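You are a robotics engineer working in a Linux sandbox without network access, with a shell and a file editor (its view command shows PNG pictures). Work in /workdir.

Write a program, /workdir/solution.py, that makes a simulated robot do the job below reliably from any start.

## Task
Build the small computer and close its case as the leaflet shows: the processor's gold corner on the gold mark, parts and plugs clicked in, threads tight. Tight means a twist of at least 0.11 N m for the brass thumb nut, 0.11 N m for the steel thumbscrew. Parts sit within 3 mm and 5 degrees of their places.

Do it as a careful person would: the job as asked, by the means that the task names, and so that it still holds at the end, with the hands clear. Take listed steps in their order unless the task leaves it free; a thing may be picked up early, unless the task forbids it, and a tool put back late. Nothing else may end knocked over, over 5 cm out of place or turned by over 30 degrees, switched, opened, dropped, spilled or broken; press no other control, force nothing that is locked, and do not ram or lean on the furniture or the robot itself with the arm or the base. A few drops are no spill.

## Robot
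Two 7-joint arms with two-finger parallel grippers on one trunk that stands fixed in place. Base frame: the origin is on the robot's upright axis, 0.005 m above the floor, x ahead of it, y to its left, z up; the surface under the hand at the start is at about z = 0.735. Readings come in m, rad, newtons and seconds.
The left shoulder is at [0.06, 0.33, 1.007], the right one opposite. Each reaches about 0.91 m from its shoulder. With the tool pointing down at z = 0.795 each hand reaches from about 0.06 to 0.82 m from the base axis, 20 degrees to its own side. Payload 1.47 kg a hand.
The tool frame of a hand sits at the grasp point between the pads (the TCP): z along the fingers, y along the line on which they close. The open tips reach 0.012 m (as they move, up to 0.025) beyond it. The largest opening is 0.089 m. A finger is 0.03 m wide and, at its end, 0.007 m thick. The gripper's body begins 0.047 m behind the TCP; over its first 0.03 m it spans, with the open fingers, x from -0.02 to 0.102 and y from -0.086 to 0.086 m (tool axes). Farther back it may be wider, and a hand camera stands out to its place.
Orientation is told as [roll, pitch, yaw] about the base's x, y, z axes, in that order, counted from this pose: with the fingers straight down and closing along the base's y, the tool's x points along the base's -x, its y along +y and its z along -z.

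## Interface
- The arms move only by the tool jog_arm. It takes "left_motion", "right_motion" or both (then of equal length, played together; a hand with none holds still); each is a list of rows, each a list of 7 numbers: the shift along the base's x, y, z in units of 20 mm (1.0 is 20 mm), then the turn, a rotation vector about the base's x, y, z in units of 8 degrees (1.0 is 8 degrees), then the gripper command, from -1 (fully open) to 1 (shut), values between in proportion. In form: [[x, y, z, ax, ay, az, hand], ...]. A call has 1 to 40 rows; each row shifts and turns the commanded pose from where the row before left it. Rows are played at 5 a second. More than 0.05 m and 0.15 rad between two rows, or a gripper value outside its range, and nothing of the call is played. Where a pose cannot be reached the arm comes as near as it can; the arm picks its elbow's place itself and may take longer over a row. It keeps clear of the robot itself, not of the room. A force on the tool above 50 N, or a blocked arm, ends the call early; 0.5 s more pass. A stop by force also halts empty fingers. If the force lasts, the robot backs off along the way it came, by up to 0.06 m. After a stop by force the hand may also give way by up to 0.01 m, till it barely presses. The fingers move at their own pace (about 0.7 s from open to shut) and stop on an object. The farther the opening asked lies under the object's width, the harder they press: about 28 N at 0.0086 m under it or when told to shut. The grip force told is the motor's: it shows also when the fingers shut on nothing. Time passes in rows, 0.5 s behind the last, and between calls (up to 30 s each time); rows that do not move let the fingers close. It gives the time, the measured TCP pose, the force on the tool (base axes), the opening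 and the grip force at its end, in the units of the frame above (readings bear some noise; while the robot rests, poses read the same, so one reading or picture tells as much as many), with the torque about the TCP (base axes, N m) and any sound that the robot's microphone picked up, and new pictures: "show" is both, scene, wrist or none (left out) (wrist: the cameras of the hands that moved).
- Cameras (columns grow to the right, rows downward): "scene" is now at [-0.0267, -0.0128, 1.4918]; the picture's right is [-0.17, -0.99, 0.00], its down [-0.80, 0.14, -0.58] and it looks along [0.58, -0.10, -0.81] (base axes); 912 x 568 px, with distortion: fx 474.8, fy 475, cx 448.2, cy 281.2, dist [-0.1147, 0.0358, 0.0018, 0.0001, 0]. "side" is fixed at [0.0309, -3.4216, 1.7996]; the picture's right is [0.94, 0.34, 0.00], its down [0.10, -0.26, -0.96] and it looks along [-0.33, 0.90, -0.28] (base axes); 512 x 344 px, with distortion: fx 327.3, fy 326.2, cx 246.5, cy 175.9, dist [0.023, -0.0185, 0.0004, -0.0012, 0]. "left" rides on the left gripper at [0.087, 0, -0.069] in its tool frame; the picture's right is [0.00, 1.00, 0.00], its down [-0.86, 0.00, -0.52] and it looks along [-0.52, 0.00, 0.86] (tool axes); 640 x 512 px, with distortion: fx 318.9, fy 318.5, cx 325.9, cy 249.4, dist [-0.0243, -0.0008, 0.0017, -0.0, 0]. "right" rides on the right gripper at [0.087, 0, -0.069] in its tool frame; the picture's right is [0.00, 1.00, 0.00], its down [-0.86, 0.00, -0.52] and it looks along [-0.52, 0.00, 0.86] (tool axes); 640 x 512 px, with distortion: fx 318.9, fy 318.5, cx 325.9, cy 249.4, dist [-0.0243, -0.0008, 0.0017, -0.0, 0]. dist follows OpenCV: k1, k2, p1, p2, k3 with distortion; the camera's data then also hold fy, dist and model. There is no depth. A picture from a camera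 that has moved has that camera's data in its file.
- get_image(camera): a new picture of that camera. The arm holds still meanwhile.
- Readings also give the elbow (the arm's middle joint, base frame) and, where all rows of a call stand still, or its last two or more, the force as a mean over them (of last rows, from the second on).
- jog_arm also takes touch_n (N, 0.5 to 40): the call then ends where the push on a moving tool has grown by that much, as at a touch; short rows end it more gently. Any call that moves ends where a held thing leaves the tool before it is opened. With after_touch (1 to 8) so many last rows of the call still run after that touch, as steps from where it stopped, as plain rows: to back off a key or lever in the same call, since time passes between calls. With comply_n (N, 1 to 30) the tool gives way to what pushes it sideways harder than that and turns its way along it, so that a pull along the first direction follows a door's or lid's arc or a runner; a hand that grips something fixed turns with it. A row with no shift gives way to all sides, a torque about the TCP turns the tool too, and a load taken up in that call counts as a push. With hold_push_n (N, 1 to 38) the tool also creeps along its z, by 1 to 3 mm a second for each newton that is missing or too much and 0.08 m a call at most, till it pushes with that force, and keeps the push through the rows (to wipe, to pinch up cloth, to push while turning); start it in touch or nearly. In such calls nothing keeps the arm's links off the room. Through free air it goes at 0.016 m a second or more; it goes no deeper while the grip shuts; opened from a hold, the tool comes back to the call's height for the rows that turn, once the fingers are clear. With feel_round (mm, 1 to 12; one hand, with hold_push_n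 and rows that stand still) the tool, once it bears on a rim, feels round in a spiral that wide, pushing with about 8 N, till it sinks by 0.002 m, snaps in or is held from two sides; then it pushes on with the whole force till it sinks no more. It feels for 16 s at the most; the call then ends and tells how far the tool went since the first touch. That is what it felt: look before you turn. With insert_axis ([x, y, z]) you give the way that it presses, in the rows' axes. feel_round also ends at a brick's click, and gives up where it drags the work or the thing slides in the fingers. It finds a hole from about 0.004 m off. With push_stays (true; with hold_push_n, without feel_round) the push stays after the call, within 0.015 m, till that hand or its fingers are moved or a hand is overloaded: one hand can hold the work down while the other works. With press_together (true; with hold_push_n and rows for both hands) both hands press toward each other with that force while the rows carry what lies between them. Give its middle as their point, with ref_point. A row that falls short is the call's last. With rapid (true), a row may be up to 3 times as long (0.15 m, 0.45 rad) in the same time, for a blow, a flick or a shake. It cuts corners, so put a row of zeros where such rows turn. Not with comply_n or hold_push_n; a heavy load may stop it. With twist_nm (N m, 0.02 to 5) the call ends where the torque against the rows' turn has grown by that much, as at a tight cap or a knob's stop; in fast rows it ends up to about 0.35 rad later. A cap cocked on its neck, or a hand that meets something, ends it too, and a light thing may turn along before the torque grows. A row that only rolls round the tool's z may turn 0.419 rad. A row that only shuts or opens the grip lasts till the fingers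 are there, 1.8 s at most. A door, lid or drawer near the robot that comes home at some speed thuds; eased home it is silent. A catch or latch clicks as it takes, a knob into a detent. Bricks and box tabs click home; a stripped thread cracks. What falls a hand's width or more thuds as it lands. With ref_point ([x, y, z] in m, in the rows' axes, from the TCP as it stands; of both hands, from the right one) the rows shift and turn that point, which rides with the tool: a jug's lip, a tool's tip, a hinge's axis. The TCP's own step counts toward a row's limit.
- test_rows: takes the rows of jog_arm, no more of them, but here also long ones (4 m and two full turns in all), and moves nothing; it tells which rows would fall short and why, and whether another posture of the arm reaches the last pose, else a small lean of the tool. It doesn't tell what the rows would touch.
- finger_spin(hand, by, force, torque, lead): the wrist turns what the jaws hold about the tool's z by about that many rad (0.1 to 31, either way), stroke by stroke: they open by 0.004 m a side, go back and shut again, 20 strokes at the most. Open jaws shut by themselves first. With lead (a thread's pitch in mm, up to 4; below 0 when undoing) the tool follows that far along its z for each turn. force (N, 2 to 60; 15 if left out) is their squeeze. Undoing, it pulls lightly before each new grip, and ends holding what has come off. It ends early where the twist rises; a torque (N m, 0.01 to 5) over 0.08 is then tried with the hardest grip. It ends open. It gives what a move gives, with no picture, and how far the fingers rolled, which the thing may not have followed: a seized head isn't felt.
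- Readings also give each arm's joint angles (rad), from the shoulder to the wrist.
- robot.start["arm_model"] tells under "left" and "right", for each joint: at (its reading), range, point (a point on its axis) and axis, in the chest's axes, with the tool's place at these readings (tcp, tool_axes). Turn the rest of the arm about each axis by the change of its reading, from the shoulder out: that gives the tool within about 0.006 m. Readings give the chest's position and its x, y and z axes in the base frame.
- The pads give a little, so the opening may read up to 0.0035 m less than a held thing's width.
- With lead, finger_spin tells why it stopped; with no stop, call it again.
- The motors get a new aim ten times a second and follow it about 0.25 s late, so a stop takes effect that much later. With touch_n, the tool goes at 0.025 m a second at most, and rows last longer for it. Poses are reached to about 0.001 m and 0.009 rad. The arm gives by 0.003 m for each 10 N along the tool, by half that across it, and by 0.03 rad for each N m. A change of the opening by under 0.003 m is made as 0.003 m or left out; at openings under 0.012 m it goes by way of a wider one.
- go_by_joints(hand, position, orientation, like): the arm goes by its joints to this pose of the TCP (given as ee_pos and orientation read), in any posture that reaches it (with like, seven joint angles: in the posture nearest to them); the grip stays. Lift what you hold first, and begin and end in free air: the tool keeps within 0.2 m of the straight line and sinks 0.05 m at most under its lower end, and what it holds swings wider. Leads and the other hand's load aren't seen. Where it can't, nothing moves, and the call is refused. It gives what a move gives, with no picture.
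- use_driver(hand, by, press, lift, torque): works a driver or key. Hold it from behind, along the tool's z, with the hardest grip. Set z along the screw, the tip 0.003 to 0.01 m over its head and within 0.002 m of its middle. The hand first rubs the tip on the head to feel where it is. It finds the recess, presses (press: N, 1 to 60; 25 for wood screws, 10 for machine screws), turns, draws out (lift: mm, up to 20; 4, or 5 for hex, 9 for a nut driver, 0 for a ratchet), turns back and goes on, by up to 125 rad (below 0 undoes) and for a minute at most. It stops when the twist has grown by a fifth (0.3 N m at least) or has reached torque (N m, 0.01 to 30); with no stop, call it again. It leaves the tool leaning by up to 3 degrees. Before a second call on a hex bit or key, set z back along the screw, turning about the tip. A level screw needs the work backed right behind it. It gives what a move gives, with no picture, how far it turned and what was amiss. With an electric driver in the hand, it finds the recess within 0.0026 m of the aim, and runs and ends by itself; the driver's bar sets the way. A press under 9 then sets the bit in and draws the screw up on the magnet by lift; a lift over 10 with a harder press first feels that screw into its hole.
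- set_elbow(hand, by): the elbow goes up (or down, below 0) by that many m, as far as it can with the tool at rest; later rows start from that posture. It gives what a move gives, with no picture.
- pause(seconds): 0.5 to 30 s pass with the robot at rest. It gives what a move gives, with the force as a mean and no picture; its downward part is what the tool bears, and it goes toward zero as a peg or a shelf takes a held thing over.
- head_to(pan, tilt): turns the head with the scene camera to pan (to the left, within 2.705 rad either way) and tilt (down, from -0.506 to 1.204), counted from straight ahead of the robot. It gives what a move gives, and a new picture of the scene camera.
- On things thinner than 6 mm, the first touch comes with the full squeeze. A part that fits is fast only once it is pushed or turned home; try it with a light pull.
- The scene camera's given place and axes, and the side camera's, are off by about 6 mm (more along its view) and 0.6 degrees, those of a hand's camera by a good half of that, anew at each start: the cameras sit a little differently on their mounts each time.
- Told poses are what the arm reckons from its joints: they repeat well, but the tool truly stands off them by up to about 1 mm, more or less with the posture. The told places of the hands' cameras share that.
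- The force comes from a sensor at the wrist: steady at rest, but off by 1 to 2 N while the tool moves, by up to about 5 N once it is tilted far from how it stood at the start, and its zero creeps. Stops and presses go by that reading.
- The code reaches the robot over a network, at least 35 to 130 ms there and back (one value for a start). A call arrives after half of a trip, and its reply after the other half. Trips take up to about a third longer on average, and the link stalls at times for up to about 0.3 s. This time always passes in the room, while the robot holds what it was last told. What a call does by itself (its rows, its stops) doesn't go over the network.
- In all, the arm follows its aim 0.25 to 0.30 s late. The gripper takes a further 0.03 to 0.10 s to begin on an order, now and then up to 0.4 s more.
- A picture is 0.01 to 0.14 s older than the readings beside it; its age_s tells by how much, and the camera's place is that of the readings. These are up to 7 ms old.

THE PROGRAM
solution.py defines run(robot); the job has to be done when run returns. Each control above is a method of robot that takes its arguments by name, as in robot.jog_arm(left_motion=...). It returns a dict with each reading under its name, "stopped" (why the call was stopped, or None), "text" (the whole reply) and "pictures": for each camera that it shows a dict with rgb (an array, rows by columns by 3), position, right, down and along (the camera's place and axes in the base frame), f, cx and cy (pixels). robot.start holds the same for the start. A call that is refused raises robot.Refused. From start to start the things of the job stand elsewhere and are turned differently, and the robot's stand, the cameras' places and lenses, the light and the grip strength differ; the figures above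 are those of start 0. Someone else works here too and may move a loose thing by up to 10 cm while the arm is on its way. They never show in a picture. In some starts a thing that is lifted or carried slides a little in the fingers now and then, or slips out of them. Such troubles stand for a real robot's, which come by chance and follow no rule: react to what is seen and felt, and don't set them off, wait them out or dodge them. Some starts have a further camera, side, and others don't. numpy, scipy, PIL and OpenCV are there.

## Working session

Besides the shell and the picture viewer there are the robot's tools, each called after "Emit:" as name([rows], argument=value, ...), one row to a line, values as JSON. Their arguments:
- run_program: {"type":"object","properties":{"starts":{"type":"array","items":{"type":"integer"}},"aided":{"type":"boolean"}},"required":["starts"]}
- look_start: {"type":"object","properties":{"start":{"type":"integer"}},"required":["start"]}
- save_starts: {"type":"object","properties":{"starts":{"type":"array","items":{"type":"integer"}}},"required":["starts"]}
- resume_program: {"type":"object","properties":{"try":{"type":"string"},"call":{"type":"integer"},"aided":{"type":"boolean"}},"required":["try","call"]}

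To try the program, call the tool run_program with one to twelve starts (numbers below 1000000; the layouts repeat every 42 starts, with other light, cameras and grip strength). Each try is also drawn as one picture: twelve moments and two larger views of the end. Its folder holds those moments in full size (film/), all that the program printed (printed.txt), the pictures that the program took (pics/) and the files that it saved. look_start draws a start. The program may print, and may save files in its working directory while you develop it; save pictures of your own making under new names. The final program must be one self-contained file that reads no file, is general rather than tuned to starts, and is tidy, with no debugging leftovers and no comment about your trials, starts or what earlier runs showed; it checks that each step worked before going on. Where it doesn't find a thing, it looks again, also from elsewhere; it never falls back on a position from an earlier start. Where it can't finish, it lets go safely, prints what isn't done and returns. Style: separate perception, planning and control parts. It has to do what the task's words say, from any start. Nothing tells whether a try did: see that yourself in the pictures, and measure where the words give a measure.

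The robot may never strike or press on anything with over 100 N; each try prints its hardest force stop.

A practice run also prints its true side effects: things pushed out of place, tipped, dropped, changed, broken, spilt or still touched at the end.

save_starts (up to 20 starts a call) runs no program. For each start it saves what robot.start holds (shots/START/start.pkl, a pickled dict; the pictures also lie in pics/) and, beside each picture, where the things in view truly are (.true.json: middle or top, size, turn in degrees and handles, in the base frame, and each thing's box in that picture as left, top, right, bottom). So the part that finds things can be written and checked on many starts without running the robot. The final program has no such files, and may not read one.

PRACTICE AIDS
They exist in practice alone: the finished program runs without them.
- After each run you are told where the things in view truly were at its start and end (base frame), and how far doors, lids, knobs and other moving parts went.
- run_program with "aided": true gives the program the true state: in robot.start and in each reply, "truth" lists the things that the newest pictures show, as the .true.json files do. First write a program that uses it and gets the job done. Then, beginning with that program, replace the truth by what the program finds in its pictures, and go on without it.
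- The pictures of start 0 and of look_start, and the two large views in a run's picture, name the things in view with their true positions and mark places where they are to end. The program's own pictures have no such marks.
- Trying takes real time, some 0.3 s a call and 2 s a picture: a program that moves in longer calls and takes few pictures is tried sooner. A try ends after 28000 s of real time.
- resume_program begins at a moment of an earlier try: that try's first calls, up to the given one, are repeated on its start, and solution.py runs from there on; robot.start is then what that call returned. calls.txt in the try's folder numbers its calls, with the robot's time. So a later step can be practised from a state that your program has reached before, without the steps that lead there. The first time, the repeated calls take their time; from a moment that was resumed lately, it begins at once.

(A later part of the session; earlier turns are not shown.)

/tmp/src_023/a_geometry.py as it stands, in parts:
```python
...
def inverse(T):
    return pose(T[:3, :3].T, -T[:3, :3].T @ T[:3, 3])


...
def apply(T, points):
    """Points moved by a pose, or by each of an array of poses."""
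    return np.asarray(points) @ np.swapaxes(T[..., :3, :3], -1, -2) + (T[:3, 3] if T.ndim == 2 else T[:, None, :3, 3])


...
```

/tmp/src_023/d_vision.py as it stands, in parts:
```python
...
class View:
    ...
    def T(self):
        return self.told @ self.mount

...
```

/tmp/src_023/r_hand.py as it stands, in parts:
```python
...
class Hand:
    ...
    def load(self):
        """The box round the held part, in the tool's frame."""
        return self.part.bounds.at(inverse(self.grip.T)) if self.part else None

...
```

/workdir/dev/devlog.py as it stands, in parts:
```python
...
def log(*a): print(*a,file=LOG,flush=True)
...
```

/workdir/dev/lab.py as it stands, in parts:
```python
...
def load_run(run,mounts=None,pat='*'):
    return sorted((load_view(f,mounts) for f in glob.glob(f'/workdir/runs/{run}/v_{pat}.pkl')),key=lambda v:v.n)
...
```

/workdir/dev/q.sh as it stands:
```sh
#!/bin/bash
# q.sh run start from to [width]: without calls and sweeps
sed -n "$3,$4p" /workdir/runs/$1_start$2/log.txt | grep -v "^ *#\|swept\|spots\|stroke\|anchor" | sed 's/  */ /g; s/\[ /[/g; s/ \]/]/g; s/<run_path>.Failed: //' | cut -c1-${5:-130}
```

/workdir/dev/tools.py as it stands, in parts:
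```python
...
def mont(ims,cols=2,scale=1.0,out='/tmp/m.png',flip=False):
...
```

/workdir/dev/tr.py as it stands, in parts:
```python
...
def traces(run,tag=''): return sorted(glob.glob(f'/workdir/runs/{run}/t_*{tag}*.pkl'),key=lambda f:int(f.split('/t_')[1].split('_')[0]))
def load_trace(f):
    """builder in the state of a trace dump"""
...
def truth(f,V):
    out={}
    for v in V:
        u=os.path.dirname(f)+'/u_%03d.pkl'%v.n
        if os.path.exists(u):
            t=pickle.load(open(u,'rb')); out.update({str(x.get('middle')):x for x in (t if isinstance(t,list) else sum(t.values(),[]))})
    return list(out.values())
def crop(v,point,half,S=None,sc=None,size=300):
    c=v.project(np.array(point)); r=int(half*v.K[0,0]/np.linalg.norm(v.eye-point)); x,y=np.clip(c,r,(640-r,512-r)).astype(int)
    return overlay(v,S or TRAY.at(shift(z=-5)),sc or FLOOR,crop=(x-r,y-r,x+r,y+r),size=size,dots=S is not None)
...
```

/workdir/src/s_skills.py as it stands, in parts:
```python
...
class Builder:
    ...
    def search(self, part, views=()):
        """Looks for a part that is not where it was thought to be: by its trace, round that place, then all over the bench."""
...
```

```bash
cd /workdir; sed -n 606,618p runs/023_start63/log.txt | cut -c1-230; cat dev/tr.py | cut -c1-240; ls runs/023_start63/[tu]_*cell* | tr '\n' ' '; cat src/ee_trace.py
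```

```text
      #488 t=978.8 R jog  p [401.4  24.  836. ] err [-0.5 -0.2 -0. ] F [ 0.3 -0.9 -0.2] w 3.3  
      #489 t=981.5 R go_  p [445.6  44.5 925.8] err [ 0.4 -0.3  0.2] F [ 0.4 -0.7 -0.4] w 3.3   q [ 0.53  0.27  0.27  1.84 -0.07  1.04  0.6 ]
      #490 t=984.2 R go_  p [488.   58.2 874.1] err [0.2 0.  0.2] F [ 0.2 -0.8 -0.2] w 3.3   q [ 0.62  0.45  0.14  1.72 -0.07  0.98 -1.  ]
      #491 t=985.4 R jog  p [487.   57.8 813.7] err [-0.8 -0.4 -0.2] F [-0.2 -0.8 -0.2] w 3.3  
      #492 t=988.6 L go_  p [ 604.7  484.7 1081. ] err [-0.   0.9 -0.3] F [-0.4  0.2  0.3] w 0.0   q [-0.07 -0.17 -0.22  2.25 -0.95  0.27  0.33]
      #493 t=991.0 L go_  p [ 580.   226.6 1107. ] err [-0.2 -0.  -0.8] F [ 0.3 -0.1  0.1] w 0.0   q [ 0.5  -0.33 -0.22  2.53  0.35 -0.17  0.58]
      #494 t=993.4 L go_  p [396.2 224.1 955.5] err [-0.7 -0.1 -0. ] F [ 0.4  0.  -0.4] w 0.0   q [ 0.96 -0.48 -0.1   2.79  1.86 -0.59  0.67]
      #495 t=995.7 L go_  p [338.5  98.1 915.3] err [ 0.3  1.  -0.2] F [ 0.  -0.5  0.1] w 0.0   q [ 1.1  -0.07  0.25  2.67  1.84 -0.76  1.22]
  watch 
    anchor 0.70 817 [ 0.42 -0.31  0.47 -0.02 -0.06  0.05] 0.68 946 [-0.35  0.17 -1.35  0.06  0.15  0.06]
  over seat [ 0.84 -0.51 16.24 -0.12  0.07 -0.17]
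      #498 t=997.7 R jog  p [487.6  58.3 808. ] err [-0.2  0.2  0.1] F [ 0.5 -0.9 -0.1] w 0.0 stopped in row 4 (right hand): the held thing left the tool 
FAILED <run_path>.Failed: it slipped out of the fingers
exec(open('/workdir/dev/lab.py').read()); exec(open('/workdir/dev/fake.py').read())
note_fit=note_trace=lambda *a:None
def traces(run,tag=''): return sorted(glob.glob(f'/workdir/runs/{run}/t_*{tag}*.pkl'),key=lambda f:int(f.split('/t_')[1].split('_')[0]))
def load_trace(f):
    """builder in the state of a trace dump"""
    global log
    d=pickle.load(open(f,'rb')); D=os.path.dirname(f); i=int(D.split('start')[1]); M=pickle.load(open(D+'/cal.pkl','rb'))[0]
    keep,log=log,lambda *a:None; B,S,P,_=state(i); log=keep
    for t,(T,home,seated,misses) in zip(S.things,d['things']):
        t.T,t.misses=T,misses
        if isinstance(t,Part): t.home,t.seated=home,seated
    p=next(p for p in S.parts if p.name==d['part']); lv=functools.lru_cache(None)(lambda n:load_view(glob.glob(f'{D}/v_{n:03d}_*')[0],M))
    V=[lv(n) for n in d['views']]; pairs=[(lv(a),lv(b)) for a,b in d['pairs']]
    return B,S,p,V,pairs,d['former']
def truth(f,V):
    out={}
    for v in V:
        u=os.path.dirname(f)+'/u_%03d.pkl'%v.n
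        if os.path.exists(u):
            t=pickle.load(open(u,'rb')); out.update({str(x.get('middle')):x for x in (t if isinstance(t,list) else sum(t.values(),[]))})
    return list(out.values())
def crop(v,point,half,S=None,sc=None,size=300):
    c=v.project(np.array(point)); r=int(half*v.K[0,0]/np.linalg.norm(v.eye-point)); x,y=np.clip(c,r,(640-r,512-r)).astype(int)
    return overlay(v,S or TRAY.at(shift(z=-5)),sc or FLOOR,crop=(x-r,y-r,x+r,y+r),size=size,dots=S is not None)
if __name__=='__main__' and sys.argv[0].endswith('tr.py'):
    ims=[]; o=dict(a.split('=') for a in sys.argv[1:] if '=' in a); k=int(o.get('k',2))
    for a in (a for a in sys.argv[2:] if '=' not in a):
        s,tag,n=a.split(':'); f=traces(f'{sys.argv[1]}_start{s}',tag)[int(n)]; B,S,p,V,pairs,former=load_trace(f)
        log=(lambda *a:print(*a)) if 'v' in o else lambda *a:None
        tr=Trace(p,former,pairs,S.bench.placed,S.scenery(p)); m=S.find(p,V,tr); print(a,'merit %.2f'%m,(p.centre*1e3).round(),pp(p.T)[3:],'home' if p.home else '')
        at=p.centre if m>LEAST_MERIT or not tr.spots else tr.spots[0]
        W=sorted(V,key=lambda v:np.linalg.norm(v.eye-at))[:k]
        ims+=[crop(v,at,p.size+0.025,p.placed if j==0 else None,S.scenery(p),int(o.get('size',300))) for j,v in enumerate(W)]
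    mont(ims,int(o.get('cols',4)),1)
runs/023_start63/t_1006_clock-cell.pkl runs/023_start63/t_1042_clock-cell.pkl runs/023_start63/t_530_clock-cell.pkl runs/023_start63/t_566_clock-cell.pkl runs/023_start63/t_644_clock-cell.pkl runs/023_start63/t_700_clock-cell.pkl runs/023_start63/t_743_clock-cell.pkl runs/023_start63/t_789_clock-cell.pkl runs/023_start63/t_827_clock-cell.pkl runs/023_start63/t_859_clock-cell.pkl runs/023_start63/t_932_clock-cell.pkl runs/023_start63/t_969_clock-cell.pkl def changes(view, earlier, level, alike):
    """How clearly (0 to 1) each pixel differs from an earlier view from the same station; mere shade counts only as far as `alike`."""
    points = view.eye * (1, 1, 0) + [(x, y, level) for x in (-0.15, 0.15) for y in (-0.2, 0.2)]
    warp = cv2.findHomography(earlier.project(points), view.project(points))[0]
    old = cv2.warpPerspective(earlier.rgb, warp, view.rgb.shape[1::-1], borderMode=cv2.BORDER_REPLICATE)
    new, old = (np.log(cv2.GaussianBlur(rgb.astype(np.float32), (0, 0), 0.8) + 30) for rgb in (view.rgb, old))
    old += np.median(new - old, (0, 1))
    apart = cv2.medianBlur(new - np.clip(new, cv2.erode(old, None), cv2.dilate(old, None)), 3)
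    shade = apart @ LUMA
    return 1 - np.exp(-np.sum((apart - shade[..., None]) ** 2, 2) / 0.06 ** 2 - (0.2 + alike) * (shade / 0.18) ** 2)


class Trace:
    """For each cell of the space over the bench: how much the changes in the views speak for (1) or against (-1) a lost part there."""
    CELL, LAYERS = 0.003, 55

    def __init__(self, part, former, pairs, bench, scenery):
        self.part, self.points = part, part.shape.inner_points(60)[0]
        corners = bench.corners()
        self.origin = np.r_[corners.min(0)[:2], corners[:, 2].max()]
        tops = np.zeros(self.cells(corners).max(0)[:2], np.float32)
        for cells in sorted(self.cells(scenery.corners()).reshape(-1, 8, 3), key=lambda cells: cells[:, 2].max()):
            cv2.fillConvexPoly(tops, cv2.convexHull(cells[:, 1::-1].astype(np.int32)), float(cells[:, 2].max()))
        self.ground = self.origin[2] + self.CELL * cv2.erode(tops, np.ones((5, 5)))
        middles = self.origin + self.CELL * (np.dstack([*np.indices(tops.shape), 0 * tops]) + 0.5)
        self.volume, count = np.zeros((*tops.shape, self.LAYERS), np.float32), np.zeros((*tops.shape, self.LAYERS), np.uint8)
        for view, old in pairs:
            alike = kinship(view.rgb, part.shape).clip(0, 1)
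            changed = changes(view, old, self.origin[2], alike)
            present = np.where(silhouette(view, part.shape.at(former)), np.maximum(1 - changed, 0.6 * alike), changed)
            hidden = silhouette(view, Shape.join([view.blinds, old.blinds]))[::3, ::3]
            for layer in reversed(range(self.LAYERS)):
                pixels = view.project(middles + layer * self.CELL * Z)
                shown = np.nonzero(view.shows(pixels))
                columns, rows = pixels[shown].round().astype(int).T
                seen, solid = ~hidden[rows // 3, columns // 3], tops[shown] > layer
                self.volume[(*shown, layer)] += seen * (2 * present[rows, columns] - 1)
                count[(*shown, layer)] += seen
                hidden[rows[solid] // 3, columns[solid] // 3] = True
        self.volume /= count + np.float32(0.5)

    def cells(self, points):
        return ((points - self.origin) / self.CELL).astype(int)

    def look_up(self, table, points):
        return table.flat[np.ravel_multi_index(np.moveaxis(self.cells(points), -1, 0)[:table.ndim], table.shape, "clip")]

    def presence(self, T, offset=0):
        """How well the part fills the trace at a pose and an offset from it; either may be an array of them."""
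        return self.look_up(self.volume, apply(T, self.points) + offset).mean(-1)

    def spots(self):
        """The places on the bench over which the trace is strongest."""
        blur = 0.5 * np.median(self.part.bounds.half) / self.CELL
        strength = functools.reduce(np.maximum, (cv2.GaussianBlur(layer.T.clip(0, 1) ** 2, (0, 0), blur) for layer in self.volume.T))
        is_peak = (strength == ndimage.maximum_filter(strength, int(2.5 * self.part.size / self.CELL))) & (strength > 0.02 + 0.4 * strength.max())
        cells = np.argwhere(is_peak)[np.argsort(-strength[is_peak])[:3]]
        log("  trace", [(((self.origin[:2] + self.CELL * cell) * 1e3).astype(int).tolist(), round(float(strength[tuple(cell)]), 2)) for cell in cells])  #DEV
        return [self.origin + self.CELL * np.r_[cell + 0.5, 0] for cell in cells]

    def placement(self, spot, attitude, play):
        """How well the part fills the trace near a spot, on or over the ground and within some play of an attitude, and its pose then."""
        random, corners = np.random.default_rng(0), self.part.shape[self.part.shape.hard].corners()
        spreads, best = np.r_[0.4 * self.part.size * np.ones(2), 0.02, play, play, np.pi], np.r_[spot[:2], np.zeros(4)][None]
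        for share, count in ((1, 1000), (0.3, 400), (0.1, 200)):
            options = np.vstack([best, np.repeat(best, count // len(best), 0) + share * spreads * random.normal(size=(count, 6))])
            poses = np.tile(np.eye(4), (len(options), 1, 1))
            poses[:, :3, :3], poses[:, :2, 3] = Rotation.from_euler("xyz", options[:, 3:]).as_matrix(), options[:, :2]
            poses, hover = poses @ attitude, options[:, 2].clip(0, None)
            points = apply(poses, self.points)
            foot = np.max(self.look_up(self.ground, points) - points[..., 2], 1) + points[..., 2].min(1)
            poses[:, 2, 3] += foot + hover - apply(poses, corners)[..., 2].min(1)
            scores = self.presence(poses) - 2 * hover
            best, spreads[5] = options[np.argsort(-scores)[:10]], 0.5
        T = poses[scores.argmax()]
        return scores.max() * np.linalg.det(np.cov(apply(T, self.points)[:, :2].T)) ** 0.25, T

    def flat_poses(self):
        """Poses in which the part may lie: on each of its faces at each spot."""
        return [self.placement(spot, T, 0)[1] for spot in self.spots for T in self.part.rests]

    def tipped_poses(self):
        """The likeliest poses among all that the part can take."""
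        options = [self.placement(spot, T, 10 * DEG) for T in self.part.rests + self.part.leanings() for spot in self.spots]
        return [T for _, T in sorted(options, key=lambda option: -option[0])[:16]]
```

```bash
cd /workdir; cat > /tmp/a.py <<'E'
exec(open('/workdir/dev/tr.py').read())
ims=[]
f=traces('023_start63','clock')[0]; B,S,p,V,pairs,former=load_trace(f)
t=[x for x in truth(f,V) if 'cell' in x['name']]; print(t); at=np.array(t[0]['middle']); print(apply(inverse(S.case.T),at)*1e3)
for a,b in pairs: ims+=[crop(a,at,0.035,size=250),crop(b,at,0.035,size=250)]
mont(ims[::2]+ims[1::2],4)
E
OMP_NUM_THREADS=1 python /tmp/a.py
```

```text
[]Traceback (most recent call last):
  File "/tmp/a.py", line 4, in <module>
    t=[x for x in truth(f,V) if 'cell' in x['name']]; print(t); at=np.array(t[0]['middle']); print(apply(inverse(S.case.T),at)*1e3)
                                                                            ~^^^
IndexError: list index out of range
```

```bash
cd /workdir; cat > /tmp/a.py <<'E'
exec(open('/workdir/dev/tr.py').read())
ims=[]
f=traces('023_start63','clock')[0]; B,S,p,V,pairs,former=load_trace(f)
print({x['name'] for x in truth(f,V)})
at=apply(S.case.T@p.seat,p.middle)
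for a,b in pairs: ims+=[crop(a,at,0.05,size=250),crop(b,at,0.05,size=250)]
mont(ims[::2]+ims[1::2],4)
E
OMP_NUM_THREADS=1 python /tmp/a.py; grep -i "cell" runs/023_start63/*.txt | grep -v "^runs/023_start63/log" | cut -c1-300 | head
```

```text
{'red data plug'}
runs/023_start63/printed.txt:FAILED clock cell Failed('it could not be told where the clock cell lies')
```

View /tmp/m.png

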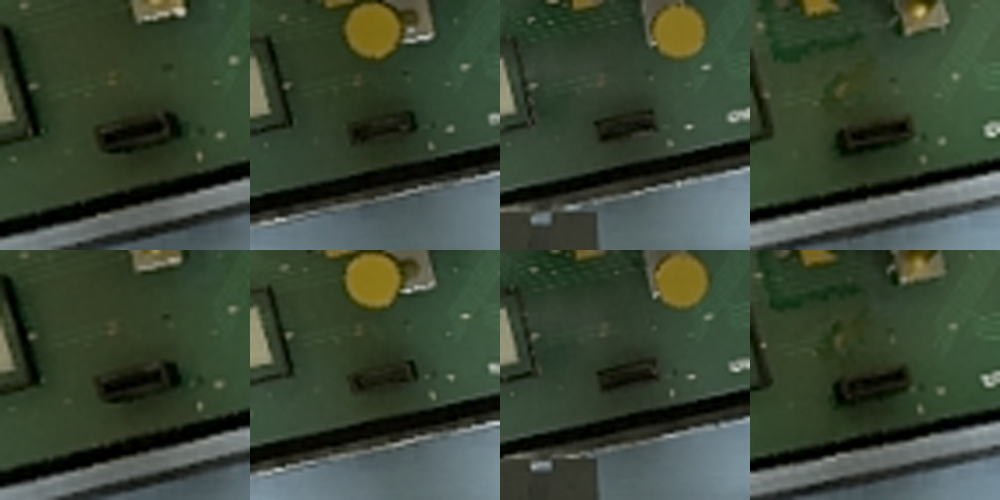

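```bash
cd /workdir; sed -n 775,790p runs/023_start63/log.txt | cut -c1-170; cat > /tmp/a.py <<'E'
exec(open('/workdir/dev/tr.py').read())
ims=[]
at=np.array((0.492,-0.063,0.764))
for k in (0,3):
    f=traces('023_start63','clock')[k]; B,S,p,V,pairs,former=load_trace(f)
    W=sorted(V,key=lambda v:np.linalg.norm(v.eye-at))[:3]
    ims+=[crop(v,at,0.045,size=250) for v in W]
    if k==0:
        M=pickle.load(open('runs/023_start63/cal.pkl','rb'))[0]
        vs=[v for v in load_run('023_start63',M,'6[5-9]*') if np.linalg.norm(v.eye-at)<0.22]; print([v.n for v in vs]); ims+=[crop(vs[-1],at,0.03,size=250)]
print(apply(inverse(S.case.T),at)*1e3)
mont(ims,4)
E
OMP_NUM_THREADS=1 python /tmp/a.py
```

```text
      #651 t=1258.2 L jog  p [ 400.1  339.6 1130. ] err [ 0.1 -0.4 -0. ] F [-0.4 -0.1 -0.3] w 38.1  
      #652 t=1260.5 R go_  p [ 399.7 -430.3 1130.6] err [-0.3 -0.3  0.6] F [ 0.5 -1.2 -0.1] w 0.0   q [-0.21 -0.4  -0.06  1.96 -0.02  1.57 -0.26]
      #653 t=1263.2 L go_  p [491.4 -79.8 862.1] err [0.7 1.1 0. ] F [-0.4 -0.2  0.3] w 38.1   q [ 0.83  0.53 -0.04  1.63 -0.1   1.   -0.46]
      #654 t=1265.1 L jog  p [490.6 -80.6 842.8] err [-0.1  0.3  0.7] F [-0.5 -0.1 -0.2] w 38.1  
    follow clock cell near 0.37 far 0.40 c 0.22 n 73 moved [-0.62 -1.67  0.09  0.17 -0.02  2.86]
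      #656 t=1266.3 L jog  p [492.5 -80.9 822.4] err [0.3 0.2 0.2] F [-0.2 -0.3 -0.4] w 38.1  
      #657 t=1269.0 L jog {'touch_n': 6} p [493.7 -78.  786.6] err [-0.6  0.2 -0.8] F [ 0.  -0.3  0. ] w 38.1  
      #658 t=1274.6 L jog  p [490.7 -79.2 786.6] err [-3.6 -1.  -0.8] F [-4.2  1.6  2.2] w 7.2  
      #659 t=1275.7 L jog  p [493.6 -78.2 786.9] err [-0.7 -0.  -0.5] F [-0.2  0.2  0.1] w 37.5  
      #660 t=1277.0 L jog {'touch_n': 6} p [494.5 -77.8 784.6] err [ 0.   0.2 -0.8] F [-0.1  0.   0.2] w 37.5  
      #661 t=1278.6 L jog  p [490.7 -79.5 785.6] err [-3.8 -1.5  0.2] F [-4.7  2.   3.4] w 7.2  
      #662 t=1280.1 L jog  p [490.8 -79.6 785.7] err [-3.7 -1.6  0.3] F [ 0.3 -0.3 -0.5] w 38.1  
      #663 t=1283.2 L jog {'touch_n': 7} p [491.1 -83.  840.3] err [ 0.1 -0.3  0.2] F [-0.2 -0.3  0.1] w 38.1  
FAILED <run_path>.Failed: the fingers missed it
      #664 t=1284.1 L jog  p [490.6 -82.4 859.1] err [-0.4  0.3 -1. ] F [-0.1  0.1 -0.2] w 38.1  
      #665 t=1286.0 L go_  p [ 399.8  340.3 1130.3] err [-0.2  0.3  0.3] F [-0.2  0.1  0.5] w 38.1   q [ 0.   -0.44 -0.02  2.   -0.01  1.58 -0.02]
[655]
[-108.01  -42.04   18.28]
```

View /tmp/m.png

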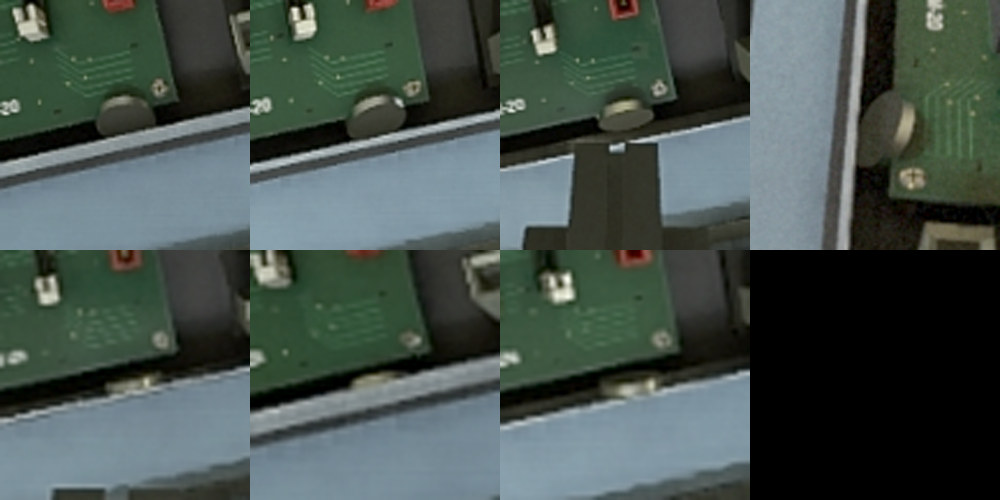

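```bash
cd /workdir; cat dev/mix.py | cut -c1-260; cat dev/ev.py | cut -c1-200 | head -30; cat src/m_paths.py
```

```text
ATTEMPTS=8; SKIP=False; SEED=2; DROPS=4
def run(robot):
    N=int(os.getcwd().split('start')[-1]); B=Builder(Tap(robot)); known='/workdir/known/%d.pkl'%N
    if SKIP and os.path.exists(known):
        M,F=pickle.load(open(known,'rb'))
        for h in B.hands: h.mount[:]=M[h.side]
        for t,T in zip(B.scene.things,F): t.T=T
        for h in B.hands: B.park(h)
    else:
        persist(B.survey); pickle.dump(({h.side:h.mount for h in B.hands},[t.T for t in B.scene.things]),open(known,'wb'))
    pickle.dump(({h.side:h.mount for h in B.hands},B.scene.case.T),open('cal.pkl','wb')); pickle.dump([t.T for t in B.scene.things],open('found.pkl','wb'))
    pickle.dump({k:v for k,v in robot.start.items() if k!='pictures'},open(known.replace('.pkl','_start.pkl'),'wb'))
    log('survey cpu',time.process_time())
    for part in B.scene.parts:
        if spec(N,part) is None: continue
        TAG[0]=part.name.replace(' ','-'); log('PART',part.name,'cpu %.0f'%time.process_time()); before(B,part,N)
        try: persist(B.install,part)
        except Stuck as x: print('STUCK',part.name); [B.look(h) for h in B.hands]; return
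        except Exception as x:
            print('FAILED',part.name,repr(x)[:80]); log('GAVE UP',traceback.format_exc())
            for h in B.hands:
                if h.part:
                    B.look(h)
                    if part.meeting is not None: return
                    try: persist(B.set_aside,h)
                    except Failed: h.let_go(h.width+0.01); h.jog([shift(z=0.05)@h.aim]); part.T=None
    persist(B.stand_clear); log('END cpu',time.process_time())
def spec(N,part):
    names=[p.name for p in parts_in_order()]; r=np.random.default_rng(SEED); order=np.concatenate([r.permutation(19) for _ in range(5)]); k=N%12*DROPS
    return '!'*sum(names[j]==part.name for j in order[k:k+DROPS])
class Tap:
    def __init__(s,r): s.r=r
    def __getattr__(s,k): return getattr(s.r,k)
    def get_image(s,**k):
        d=s.r.get_image(**k)
        if d.get('truth'): pickle.dump(d['truth'],open('u_%03d.pkl'%(NCALL[0]+1),'wb'))
        return d
ARM={}; ASIDE=set(); _lift,_swing,_put=Builder.lift,Hand.swing,Builder.put_in
def armed(h): return (ARM.get(h.part) or [0])[0]
def drop(h):
    p=h.part; log('DROP',p.name,pp(h.T)); ARM[p].pop(0)
    h.set_opening(min(h.width+0.008,WIDEST)); h.jog([],rest=2); h.set_opening(0)
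def lift(B,h,height):
    _lift(B,h,height); m=armed(h)
    if m<0: h.jog([shift(z=-m)@h.aim],touch_n=7) if h.part.meeting is not None else h.glide(shift(z=-m)@h.aim); drop(h)
def swing(h,*route,**k):
    m=armed(h)
    if m>0 and route:
        way=[h.joints,*route]; x=m*len(route); i=int(x); _swing(h,*way[1:i+1],way[i]+(way[i+1]-way[i])*(x-i)); drop(h)
    _swing(h,*route,**k)
def put(B,st):
    p=st.hand.part
    if p not in ASIDE: return _put(B,st)
    B.set_aside(st.hand); B.search(p); p.seat=inverse(B.scene.case.T)@p.T; p.seated=True
Builder.lift,Hand.swing,Builder.put_in=lift,swing,put
def before(B,part,N):
    o=spec(N,part); r=np.random.default_rng([SEED,N,B.scene.parts.index(part)])
    if '~' in o: ASIDE.add(part)
    ARM[part]=[-r.uniform(0.002,0.02) if part.meeting is not None else -r.uniform(0.001,0.1) if r.random()<0.45 or part is B.scene.hood else r.uniform(0.1,0.9) for _ in range(o.count('!'))]
import sys,glob,re
# ev.py RUN [start...]: event chains per part
AB={'it slipped out of the fingers':'slip','the fingers met something':'met','the fingers missed it':'miss'}
for f in sorted(glob.glob(f'/workdir/runs/{sys.argv[1]}_start*/log.txt'),key=lambda f:int(f.split('start')[1].split('/')[0])):
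    s=f.split('start')[1].split('/')[0]
    if sys.argv[2:] and s not in sys.argv[2:]: continue
    P={}; part='survey'; hand=''
    for i,l in enumerate(open(f),1):
        k=None
        if l.startswith('PART'): part=l[5:].split(' cpu')[0]; P.setdefault(part,[f'@{i}'])
        elif l.startswith('FAILED'):
            k=l.strip().split(': ',1)[-1]; k=AB.get(k) or next((w for w in ('no room','not found','not click','not go in','not fast','stopped','refused','no free way','no grip','caught','not be told',
            if P.get(part,[''])[-1]=='D' and k.startswith('SLIP'): k=None
        elif l.startswith('DROP'): k='D'
        elif l.startswith('  trace'): k='t'
        elif l.startswith('  spots') and part!='survey': k='c'
        elif l.startswith('  hand over'): k='ho'
        elif l.startswith('  set aside'): k='aside'
        elif l.startswith('  draw'): k='draw'
        elif l.startswith('  nudge'): k='nudge'
        elif l.startswith('  seat'): k='seat'
        elif l.startswith('GAVE UP'): k='***'
        if k and (k!=P.setdefault(part,['@0'])[-1]): P[part].append(k)
    for p,v in P.items():
        if set(v[1:])-{'seat','ho'}: print(s,p,*v)
HAND_BALLS = np.array([(0, side * y, z, r) for side in (-1, 1)
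                       for y, z, r in ((0.015, 0.005, 0.025), (0.04, -0.005, 0.025), (0.06, -0.055, 0.03))]
                      + [(0, 0, -0.09, 0.055), (0.094, 0, -0.082, 0.025)])
SHOULDER_BALLS = (0, 0.11), (0.14, 0.06)  # depth under the shoulder and radius
FOLLOW_LIMIT = 1.0  # rad that a joint may turn while the tool goes straight from one pose to the next
LOADED_SWAY = 0.07  # rad that a loaded tool may stray from the shortest turn; beyond that the robot picks a way of its own


class Reach:
    """Postures and joint paths of one arm that keep off the obstacles and off the other arm's balls."""

    def __init__(self, kinematics, obstacles, other_balls=None, load=None):
        self.kinematics, self.obstacles, self.other_balls = kinematics, obstacles, other_balls
        self.most_sway = np.pi if load is None else LOADED_SWAY
        self.hand_balls = HAND_BALLS if load is None else np.vstack([HAND_BALLS, np.c_[load.corners(), np.full(8, 0.005)]])

    def balls(self, joints):
        """Places (postures by balls) and radii of the balls of the arm, then of the hand and its load."""
        tools, places = self.kinematics.forward(joints)
        return (np.concatenate([places, apply(tools, self.hand_balls[:, :3])], 1),
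                np.r_[self.kinematics.ball_radii, self.hand_balls[:, 3]])

    def room(self, joints, with_hand=True):
        """The clearance of each ball in each posture; without the hand, that counts against the robot itself only."""
        places, radii = self.balls(joints)
        arm, room = len(self.kinematics.ball_radii), np.ones(places.shape[:2])
        count = len(radii) if with_hand else arm
        room[:, :count] = self.obstacles.distance(places[:, :count])
        for depth, radius in SHOULDER_BALLS:
            room[:, arm:] = np.minimum(room[:, arm:], np.linalg.norm(places[:, arm:] - self.kinematics.shoulder + depth * Z, axis=2) - radius)
        if self.other_balls is not None:
            others, other_radii = self.other_balls
            apart = cdist(places.reshape(-1, 3), others.reshape(-1, 3)) - np.tile(other_radii, len(others))
            room = np.minimum(room, apart.min(1).reshape(room.shape))
        return room - radii

    def hand_room(self, T):
        """The clearance of the hand and its load at a tool pose, or at each of an array of them."""
        return (self.obstacles.distance(apply(T, self.hand_balls[:, :3])) - self.hand_balls[:, 3]).min(-1)

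    def above(self, T):
        """The tool pose, raised until the hand and its load are clear of the obstacles."""
        poses = np.array([shift(z=height) @ T for height in np.arange(0, 0.25, 0.01)])
        room = self.hand_room(poses)
        return poses[np.argmax(room > min(0.02, room.max() - 0.003))]

    def strain(self, joints):
        """How awkward each posture is."""
        swivel = self.kinematics.swivel(self.kinematics.forward(joints)[1])
        return (0.5 * swivel ** 2 + 0.06 * joints[:, 2] ** 2 + 0.04 * joints[:, 4] ** 2
                + 32 * np.maximum(0, 0.25 - self.kinematics.margin(joints)) ** 2
                + 3 * np.maximum(0, 0.8 - joints[:, 3]) + 2 * np.maximum(0, 0.35 - np.abs(joints[:, 5])))

    def posture(self, poses, near=None, pull=0.05):
        """The best posture at the first pose from which the tool can go straight through the others, and its cost."""
        costs, later = 0, None
        for T in reversed(poses):
            joints = self.kinematics.postures(T)
            if not len(joints):
                return None, np.inf
            own = self.strain(joints)
            keep = np.argsort(own)[:70]
            joints, room = joints[keep], self.room(joints[keep], with_hand=False).min(1)
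            own = np.where(room > 0.005, own[keep] / len(poses) + 1500 * np.maximum(0, 0.045 - room) ** 2, np.inf)
            if later is not None:
                change = np.abs(joints[:, None] - later).max(2)
                own += (costs + np.where(change < FOLLOW_LIMIT, change ** 2, np.inf)).min(1)
            costs, later = own, joints
        if near is not None:
            costs = costs + pull * np.abs(later - near).max(1) + 0.3 * (later[:, 5] * near[5] < 0)
        return later[costs.argmin()], costs.min()

    def passable(self, start, end):
        """Whether the straight way between two postures is free."""
        room = self.room(np.linspace(start, end, 4 + int(np.abs(end - start).max() / 0.08)))
        return np.all(room > np.minimum(0.025, room[[0, -1]].min(0) - 0.004))

    def legs(self, start, end):
        """The straight way between two postures, cut into legs that are as direct as the robot demands."""
        tools, middle = self.kinematics.forward(np.linspace(start, end, 15))[0], (start + end) / 2
        tips = tools[:, :3, 3]
        if (tips[:, 2].min() > tips[[0, -1], 2].min() - 0.04 and gap(tools[7], halfway(tools[0], tools[-1]))[1] <= self.most_sway
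                and np.linalg.norm(tips - np.linspace(tips[0], tips[-1], 15), axis=1).max() < 0.17):
            return [end]
        return self.legs(start, middle) + self.legs(middle, end)

    def stopovers(self, start, end):
        """Postures near the way between two others, with the tool raised or drawn in."""
        for arm_share, roll_share in ((0, 0), (1, 1), (0.5, 0.5), (0, 1), (1, 0), (0.5, 0), (0.5, 1)):
            joints = start + (end - start) * np.r_[[arm_share] * 6, roll_share]
            T = self.kinematics.forward(joints)[0][0]
            inward = unit((0.4, self.kinematics.shoulder[1] * 0.7, T[2, 3]) - T[:3, 3])
            for offset in (0 * Z, 0.07 * Z, 0.16 * Z, -0.1 * T[:3, 2], 0.04 * Z + 0.14 * inward, 0.22 * Z + 0.12 * inward):
                options = self.kinematics.postures(shift(*offset) @ T)
                if len(options):
                    options = options[np.argsort(np.sum((options - joints) ** 2, 1))[:30]]
                    yield options[np.minimum(self.room(options).min(1), 0.04).argmax()]

    def scattered(self, start, end):
        """Easy, free postures scattered round the way between two others, most densely at its ends."""
        chance = np.random.default_rng(0)
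        shares, spreads = chance.uniform(-0.5, 1.5, (2000, 1)).clip(0, 1), chance.uniform(0.1, 0.45, (2000, 1))
        joints = start + (end - start) * shares + spreads * chance.normal(size=(2000, 7))
        easy = self.strain(joints) < 0.4 + self.strain(np.array([start, end])).max()
        return joints[easy & (self.kinematics.margin(joints) > 0.08) & (self.room(joints).min(1) > 0.045)][:150]

    def route_among(self, nodes):
        """The quickest free way from the first of some postures to the second, or None."""
        times = 0.9 + cdist(nodes, nodes)
        for _ in range(8 * len(nodes)):
            length, before = dijkstra(times, indices=0, return_predecessors=True)
            if not np.isfinite(length[1]):
                break
            path = [1]
            while path[0]:
                path.insert(0, before[path[0]])
            blocked = next((leg for leg in zip(path, path[1:]) if not self.passable(*nodes[list(leg)])), None)
            if blocked is None:
                return [joints for leg in zip(path, path[1:]) for joints in self.legs(*nodes[list(leg)])]
            times[blocked] = np.inf
        return None

    def route(self, start, end, trail, roundabout=True):
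        """Postures to pass through on the way from one to another, if any. The trail by which the arm came may lead out again."""
        if self.passable(start, end):
            return self.legs(start, end)
        nodes = np.array([start, end, *trail, *(joints for joints in self.stopovers(start, end) if self.room(joints).min() > 0.015)])
        return self.route_among(nodes) or roundabout and self.route_among(np.vstack([nodes, self.scattered(start, end)]))


def tool_to_see(target, direction, distance, toward):
    """The tool pose that puts the camera at a distance from the target, on the `toward` side of the fingers."""
    sight = facing(-direction, toward, target + direction * distance)
    return sight @ turn(Z * np.pi / 2) @ turn(X * -8 * DEG) @ inverse(CAMERA_ON_TOOL)
```

```bash
cd /workdir; cat > dev/falls.py <<'E'
import sys,glob,re,pickle,numpy as np,os
np.set_printoptions(precision=0,suppress=True,linewidth=200)
num=lambda s:np.array([float(x) for x in re.findall(r'-?\d+\.?\d*',s)])
for run in sys.argv[1:]:
  for f in sorted(glob.glob(f'/workdir/runs/{run}_start*/log.txt')):
    D=os.path.dirname(f)
    if not os.path.exists(D+'/cal.pkl'): continue
    C=pickle.load(open(D+'/cal.pkl','rb'))[1]; I=np.linalg.inv(C); loc=lambda p:(I[:3,:3]@p+I[:3,3]*1e3)
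    L=open(f).read().split('\n'); part=''
    for i,l in enumerate(L):
        if l.startswith('PART'): part=l[5:].split(' cpu')[0]
        if l.startswith('FAILED') and 'slipped' in l and re.search('nut|screw|cell',part):
            em=any(x.startswith('DROP') for x in L[i-6:i]); c=[x for x in L[i-6:i] if ' p [' in x][-1]; p=loc(num(c.split(' p [')[1].split(']')[0]))
            end=None; n=0; res='?'
            for x in L[i+1:]:
                if x.startswith('  pick'): n+=1; pos=loc(num(x.split('[')[1])[:3])
                if x.startswith(('  seat','  hand over','  set aside')) and n: end=pos; res='ok'; break
                if x.startswith('GAVE UP') or x.startswith('END'): res='LOST'; break
                if x.startswith('FAILED') and 'slipped' in x: res='again'; end=pos if n else None; break
            print(run,D.split('start')[1],part[-5:],'D' if em else 'S','go' if 'go_' in c else '  ',p.astype(int),'->',None if end is None else end.astype(int),'' if end is None else 'd%d'%np.linalg.norm((end-p)[:2]),res,n)
E
python dev/falls.py 016 017 018 019 020 021 022 023 | awk '{$1=$1};1'
```

```text
017 8 b nut S [-206 341 67] -> [-201 373 26] d32 ok 1
018 31 b nut S [ 97 -207 169] -> [ 40 -208 27] d56 ok 1
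020 20 cell D [-112 76 153] -> [-145 74 31] d33 ok 1
020 20 cell S go [-52 182 114] -> [-62 218 24] d38 ok 1
020 21 cell D [-124 73 166] -> None LOST 7
020 24 cell D [-176 62 104] -> [-138 66 28] d38 ok 2
020 27 b nut D [-156 182 145] -> [-170 199 27] d22 ok 1
020 27 cell D [-176 61 72] -> None LOST 6
020 29 b nut D [-53 223 116] -> [ -2 215 28] d51 ok 1
020 30 screw D [-45 148 259] -> [-27 155 154] d19 ok 1
020 30 screw S [ 95 83 153] -> [ 99 58 154] d26 ok 1
020 30 screw S [ 89 -73 153] -> [ 63 -80 154] d26 ok 1
020 31 screw D [-191 -211 122] -> None LOST 6
021 12 cell D [-176 62 156] -> [-147 48 28] d32 ok 1
021 12 screw D [-237 25 152] -> [-239 23 29] d2 ok 1
021 17 cell D [-177 60 94] -> [-177 62 39] d1 ok 1
021 17 cell D [-117 75 156] -> None LOST 2
021 17 screw D [-211 52 86] -> None LOST 1
021 19 b nut S [-237 76 57] -> None LOST 0
021 2 b nut D [-119 -60 140] -> [-138 19 39] d82 ok 1
021 2 b nut D [-150 28 121] -> [-139 -28 42] d57 ok 1
021 2 b nut S go [-63 184 111] -> [ 36 219 24] d106 ok 2
021 3 cell D [-178 60 109] -> [-142 64 27] d36 ok 1
021 5 screw D [-95 -27 334] -> [-65 149 150] d179 ok 1
021 5 screw D [-80 172 201] -> [-87 172 153] d6 ok 1
021 8 b nut D [-103 112 134] -> [-137 78 40] d47 again 2
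021 8 b nut D [-137 78 97] -> [-137 35 28] d42 ok 1
021 9 b nut D [-140 136 215] -> None LOST 4
022 42 screw S [104 80 153] -> [145 -96 40] d182 ok 1
022 44 screw S [101 -79 156] -> [ 66 -79 154] d34 ok 1
022 46 b nut S [-209 -125 63] -> [-233 -89 28] d43 ok 1
022 49 b nut S [-202 210 59] -> [-156 223 28] d47 again 1
022 49 b nut S [-156 224 56] -> [-150 217 28] d9 ok 1
022 50 cell S go [-151 62 133] -> [-225 65 25] d74 ok 1
023 54 screw D [-136 269 86] -> [-131 291 29] d22 again 1
023 54 screw S [-131 290 60] -> [-187 319 30] d63 ok 1
023 55 b nut S go [-96 151 147] -> [-89 262 29] d110 ok 1
023 55 cell D [-121 93 175] -> None LOST 13
023 57 b nut D [-125 52 149] -> [-135 -34 28] d87 ok 1
023 57 b nut D [ -8 248 178] -> None LOST 13
023 58 screw D [-137 141 270] -> None LOST 1
023 58 screw D [-186 -190 94] -> [-116 -210 31] d72 ok 1
023 59 cell D [-112 76 158] -> [-164 184 25] d120 ok 2
023 60 screw D [ 8 -208 275] -> [ 87 -200 41] d79 ok 3
023 61 b nut D [-238 78 142] -> None LOST 11
023 62 screw S [104 79 153] -> [198 74 39] d94 ok 2
023 62 screw D [-160 67 285] -> [-213 382 30] d319 ok 1
023 63 b nut D [-145 45 127] -> [-175 102 41] d64 ok 1
023 63 cell S [-85 76 62] -> None LOST 8
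023 64 cell D [-139 26 160] -> [-130 16 30] d12 ok 4
023 64 cell S [-170 -289 43] -> None LOST 0
023 65 b nut D [-35 165 163] -> [-64 130 46] d44 ok 1
023 65 screw D [-45 -56 251] -> [ 39 -107 154] d98 ok 1
023 65 screw S [103 -75 153] -> [ 45 559 29] d637 ok 1
```

```bash
cd /workdir; python dev/ev.py 023 57 58 60 61 62 64 65 | cut -c1-250
```

```text
57 cooler @141 c D t c seat
57 rear thumb nut @283 ho D t ho seat
57 front thumb nut @501 ho D t c t c t c NO_ROOM@745 t c t c NOT_FOUND@873 t c MISS@924 t c MISS@1028 t c t c NO_ROOM@1176 t c t c t c t c NOT_BE_TOLD@1443 t c MET@1490 ***
57 heat sink @1569 c seat
57 left memory module @1650 seat D t ho seat
58 processor @95 seat NOT_FAST@140 t
58 cooler @169 c D t seat
58 sound card @907 SLIP@923 t seat
58 network card @993 D t ho seat
58 case fan @1119 SLIP@1134 t ho seat
58 left thumbscrew @1611 ho D t c t c NO_ROOM@1807 t c NO_ROOM@1837 t c NO_ROOM@1872 t c NO_ROOM@1909 t NO_ROOM@2009 t c NO_ROOM@2051 t c NO_ROOM@2090 ***
58 right thumbscrew @2107 c D t seat THREAD@2254 seat THREAD@2308 seat THREAD@2364 aside t ho seat
60 left memory module @679 D t seat
60 right memory module @783 D t seat
60 case fan @1012 D t ho seat
60 hood @1436 aside c seat
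60 left thumbscrew @1502 c ho D t ho seat
61 processor @112 seat D t ho IT_FOUND_NO_WAY_THERE;_NOTHING_MOVED@195 t ho seat
61 rear thumb nut @325 D t c t c t c NOT_FOUND@590 t c t c t c MISS@769 t c t c MISS@918 t c MISS@1001 t c NOT_FOUND@1069 t c NOT_FOUND@1129 t c NO_ROOM@1222 ***
61 front thumb nut @1239 c ho seat
61 heat sink @1610 c seat
61 data plug @2048 D t ho seat
61 hood @2417 c draw NO_ROOM@2452 c D seat
62 network card @887 D t ho seat
62 power plug @1191 D t ho seat NOT_CLICK@1325 aside t nudge NO_ROOM@1354 t seat
62 front disk @1568 D t seat
62 hood @1665 aside seat
62 left thumbscrew @1719 c ho seat SLIP@1806 t NO_ROOM@1860 t ho seat
62 right thumbscrew @2064 ho D t ho seat
64 cooler @137 seat D t c seat
64 clock cell @651 seat D t MET@704 t MET@730 t nudge NO_ROOM@758 t NO_ROOM@782 t nudge NO_ROOM@812 t nudge NO_ROOM@844 t aside SLIP@876 ***
64 sound card @1105 D t ho seat
64 network card @1236 seat D t NOT_BE_TOLD@1382 t ho SLIP@1451 t c NOT_FOUND@1517 t c NOT_FOUND@1582 t c NOT_FOUND@1653 t c NOT_FOUND@1709 t c NOT_FOUND@1776 ***
65 front thumb nut @381 ho D t ho seat
65 heat sink @652 c seat D t ho seat
65 right memory module @900 seat D t seat THE_RIGHT_MEMORY_MODULE_IS_HELD_THE_WRON@977 seat
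65 network card @1096 c seat
65 power plug @1334 ho seat NOT_CLICK@1437 aside t nudge NO_ROOM@1469 t nudge NO_ROOM@1488 t seat
65 hood @1743 aside c seat
65 left thumbscrew @1807 c ho D t ho seat
65 right thumbscrew @2070 ho seat SLIP@2128 t ho seat
```

```bash
cd /workdir; sed -n 845,876p runs/023_start64/log.txt | grep -v "go_\|swept" | cut -c1-180; echo; bash dev/q.sh 023 64 1383 1517 | cut -c1-180;  OMP_NUM_THREADS=1 python dev/tr.py 023 64:clock-cell:0 64:clock-cell:2 64:network:0 64:network:-1 size=250
```

```text
      #718 t=1298.8 L jog  p [411.4 -38.6 845. ] err [ 0.3  0.7 -0.1] F [-0.2  0.5 -0.1] w 0.0  
  trace [([414, -42], 0.61)]
search clock cell (1.13 s0.63 c0.89 p0.74 n103 [411. -40. 743.])
search clock cell (1.31 s0.72 c0.90 p0.73 n116 [411. -40. 745.]) (1.24 s0.72 c0.89 p0.64 n113 [411. -40. 745.]) (1.18 s0.65 c0.89 p0.74 n102 [411. -40. 743.])
    settle clock cell 0.73 0.73 [ 0.    0.02 -0.01 -0.11 -0.   -0.03] [ 0.06  0.06 -0.01  0.07 -1.39 -0.53]
  pick left 6 cost 15.51 width 20.0 open 37.9 [408.9 -42.3 771.9 174.3 -24.1 171.5]
      #734 t=1322.0 L jog  p [ 400.2  339.7 1130.5] err [ 0.2 -0.3  0.5] F [ 0.   0.5 -0.1] w 38.2  
      #737 t=1329.8 L jog  p [430.2 -51.  821.4] err [-0.  -0.  -0.4] F [-0.4 -0.1  0.3] w 38.2  
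    follow clock cell near 0.82 far 0.83 c 0.91 n 33 moved [-0.01  0.12 -0.02  0.   -0.01  0.08]
      #739 t=1330.7 L jog  p [422.3 -48.4 804. ] err [-0.2 -0.7  0.3] F [-0.4 -0.2  0.6] w 38.2  
      #740 t=1333.3 L jog {'touch_n': 6} p [409.1 -42.  771.9] err [0.2 0.2 0. ] F [-0.4 -0.3  0.3] w 38.2  
      #741 t=1334.5 L jog  p [409.1 -42.1 772. ] err [0.2 0.1 0.1] F [-0.5 -0.1  0.8] w 20.2  
      #742 t=1336.5 L jog {'touch_n': 14} p [408.8 -41.7 802.6] err [-0.1  0.5  0.7] F [-0.2 -0.2  0.2] w 20.2  
      #744 t=1337.7 L jog  p [408.7 -41.9 852.8] err [-0.2  0.3  0.9] F [-0.5 -0.1 -0.4] w 20.2  
      #747 t=1343.5 L jog  p [ 303.2 -333.2  787.4] err [-0.2  0.2 -0.2] F [ 0.7  1.3 -0.9] w 20.2  
  set aside [ 303.2 -333.2  787.4  174.3  -24.1  -73.9]
      #748 t=1344.3 L jog {'touch_n': 2.5} p [ 303.5 -333.1  785.4] err [  0.1   0.3 247.8] F [ 0.8  1.4 -0.9] w 0.0 stopped in row 2 (left hand): the held thing left the tool 
FAILED <run_path>.Failed: it slipped out of the fingers

 pick left 8 cost 8.15 width 40.0 open 48.8 [777.5 41.3 779.4 180. 24.2 124.8]
 follow network card near 0.26 far 0.30 c 0.44 n 202 moved [-1.2 -3.86 0.09 -0. -0.01 -3.59]
 trace [([777, 35], 0.58)]
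search network card (0.34 s0.23 c0.69 p0.76 n478 [796. 23. 750.]) (0.29 s0.22 c0.52 p0.86 n373 [776. 25. 793.]) (0.19 s0.18 c0.47 
search network card (0.41 s0.35 c0.47 p0.73 n548 [791. 25. 779.]) (0.27 s0.24 c0.50 p0.58 n480 [775. 41. 786.]) (0.26 s0.25 c0.37 
 settle network card 0.36 0.43 [0.19 0.26 0.74 0.28 -0.41 0.07] [1.88 -5.39 3.59 -8.23 -3.31 -0.25]
search network card (0.22 s0.22 c0.42 p0.60 n592 [784. 11. 758.]) (0.18 s0.19 c0.41 p0.46 n554 [793. 26. 750.]) (0.16 s0.14 c0.42 
search network card (0.40 s0.34 c0.48 p0.73 n630 [790. 25. 778.]) (0.36 s0.25 c0.62 p0.79 n923 [782. 41. 791.]) (0.29 s0.24 c0.45 
 settle network card 0.35 0.43 [0.2 0.15 0.16 0.12 -0.18 0.03] [2.01 -4.62 3.35 -6.79 -3.19 -0.47]
 pick left 8 cost 7.23 width 55.8 open 73.7 [757.9 62.4 780.4 171.6 -13.9 -48.3]
 follow network card near 0.32 far 0.32 c 0.45 n 278 moved [3.63 2.74 -0.19 -0.1 -1. 0.27]
 trace [([774, 35], 0.58)]
search network card (0.28 s0.21 c0.53 p0.86 n373 [777. 25. 793.]) (0.19 s0.21 c0.37 p0.45 n547 [797. 22. 750.]) (0.14 s0.13 c0.49 
search network card (0.55 s0.39 c0.61 p0.77 n798 [791. 30. 785.]) (0.28 s0.24 c0.47 p0.76 n463 [788. 20. 781.]) (0.28 s0.25 c0.40 
 settle network card 0.47 0.55 [-0.78 1.08 2.34 1.41 1.43 -0.16] [-0.81 -0.82 1.89 -2.88 2.48 -0.39]
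 pick left 8 cost 6.17 width 40.0 open 57.9 [767.6 55.9 782.6 179.3 -14. -48.8]
 follow network card near 0.61 far 0.61 c 0.56 n 385 moved [-0.42 -0.22 -0.72 0.76 -0.2 0.42]
 follow network card near 0.15 far 0.14 c 0.48 n 428 moved [-0.5 0.44 1.96 -0.76 4.33 0.85]
 hand over 0 cost 3.04 + 0.59 [506.8 140.1 824.7 135. -34.6 -35.] [505.4 99.9 861.5 -159.1 -51.5 -0.6]
FAILED it slipped out of the fingers
 trace [([723, 125], 0.44), ([618, -15], 0.32), ([462, 464], 0.26)]
REFUSED left go_by_joints [-0.52 -0.43 0.24 2.16 -1.31 0.35 1.15] {'hand': array('left', dtype='<U4'), 'position': array([0.38, 0.
REFUSED left go_by_joints [-0.52 -0.43 0.24 2.16 -1.31 0.35 1.15] {'hand': array('left', dtype='<U4'), 'position': array([0.56, 0.
REFUSED left go_by_joints [-1.06 -0.41 0.51 2.33 -2.61 -0.89 2.31] {'hand': array('left', dtype='<U4'), 'position': array([0.53, 0
REFUSED left go_by_joints [-0.87 -0.47 0.36 2.41 -2.05 -0.47 1.92] {'hand': array('left', dtype='<U4'), 'position': array([0.53, 0
REFUSED left go_by_joints [-0.59 -0.51 0.14 2.48 -1.53 -0.03 1.55] {'hand': array('left', dtype='<U4'), 'position': array([0.4 , 0
search network card (0.17 s0.29 c0.25 p0.12 n277 [605. 9. 754.]) (0.16 s0.20 c0.37 p0.24 n417 [490. 453. 757.]) (0.11 s0.14 c0.33 
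search network card (0.17 s0.15 c0.40 p0.77 n601 [757. 87. 813.]) (0.12 s0.13 c0.29 p0.76 n476 [767. 106. 802.]) (0.12 s0.16 c0.35
search network card (0.14 s0.20 c0.38 p0.00 n352 [457. 170. 743.]) (0.12 s0.18 c0.40 p0.00 n239 [699. 153. 743.]) (0.11 s0.16 c0.3
search network card (0.10 s0.20 c0.20 p0.00 n254 [558. 380. 750.]) (0.10 s0.16 c0.32 p0.00 n421 [449. 174. 750.]) (0.10 s0.13 c0.4
search network card (0.13 s0.19 c0.37 p0.00 n271 [449. 178. 793.]) (0.08 s0.14 c0.24 p0.00 n86 [676. -199. 793.]) (0.07 s0.08 c0.4
search network card (0.10 s0.16 c0.35 p0.00 n198 [495. 467. 743.]) (0.10 s0.15 c0.37 p0.00 n218 [798. 399. 743.]) (0.08 s0.14 c0.2
search network card (0.08 s0.10 c0.45 p0.00 n395 [571. 376. 750.]) (0.06 s0.09 c0.42 p0.00 n593 [727. 5. 750.]) (0.05 s0.07 c0.33 
search network card (0.05 s0.09 c0.21 p0.00 n374 [490. 485. 793.]) (0.04 s0.07 c0.23 p0.00 n475 [708. -11. 793.]) (0.03 s0.08 c0.1
FAILED the network card was not found
64:clock-cell:0 merit 0.68 [381. -40. 754.] [ -0.1  -0.5 -12.7] home
64:clock-cell:2 merit 1.15 [414. -37. 745.] [-178.4   67.5   32.4] 
64:network:0 merit 0.40 [792.  25. 778.] [ 89.6 -33.1 -48.4] 
64:network:-1 merit 0.23 [528. 118. 840.] [-21.2  51.6 179.1] 
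```

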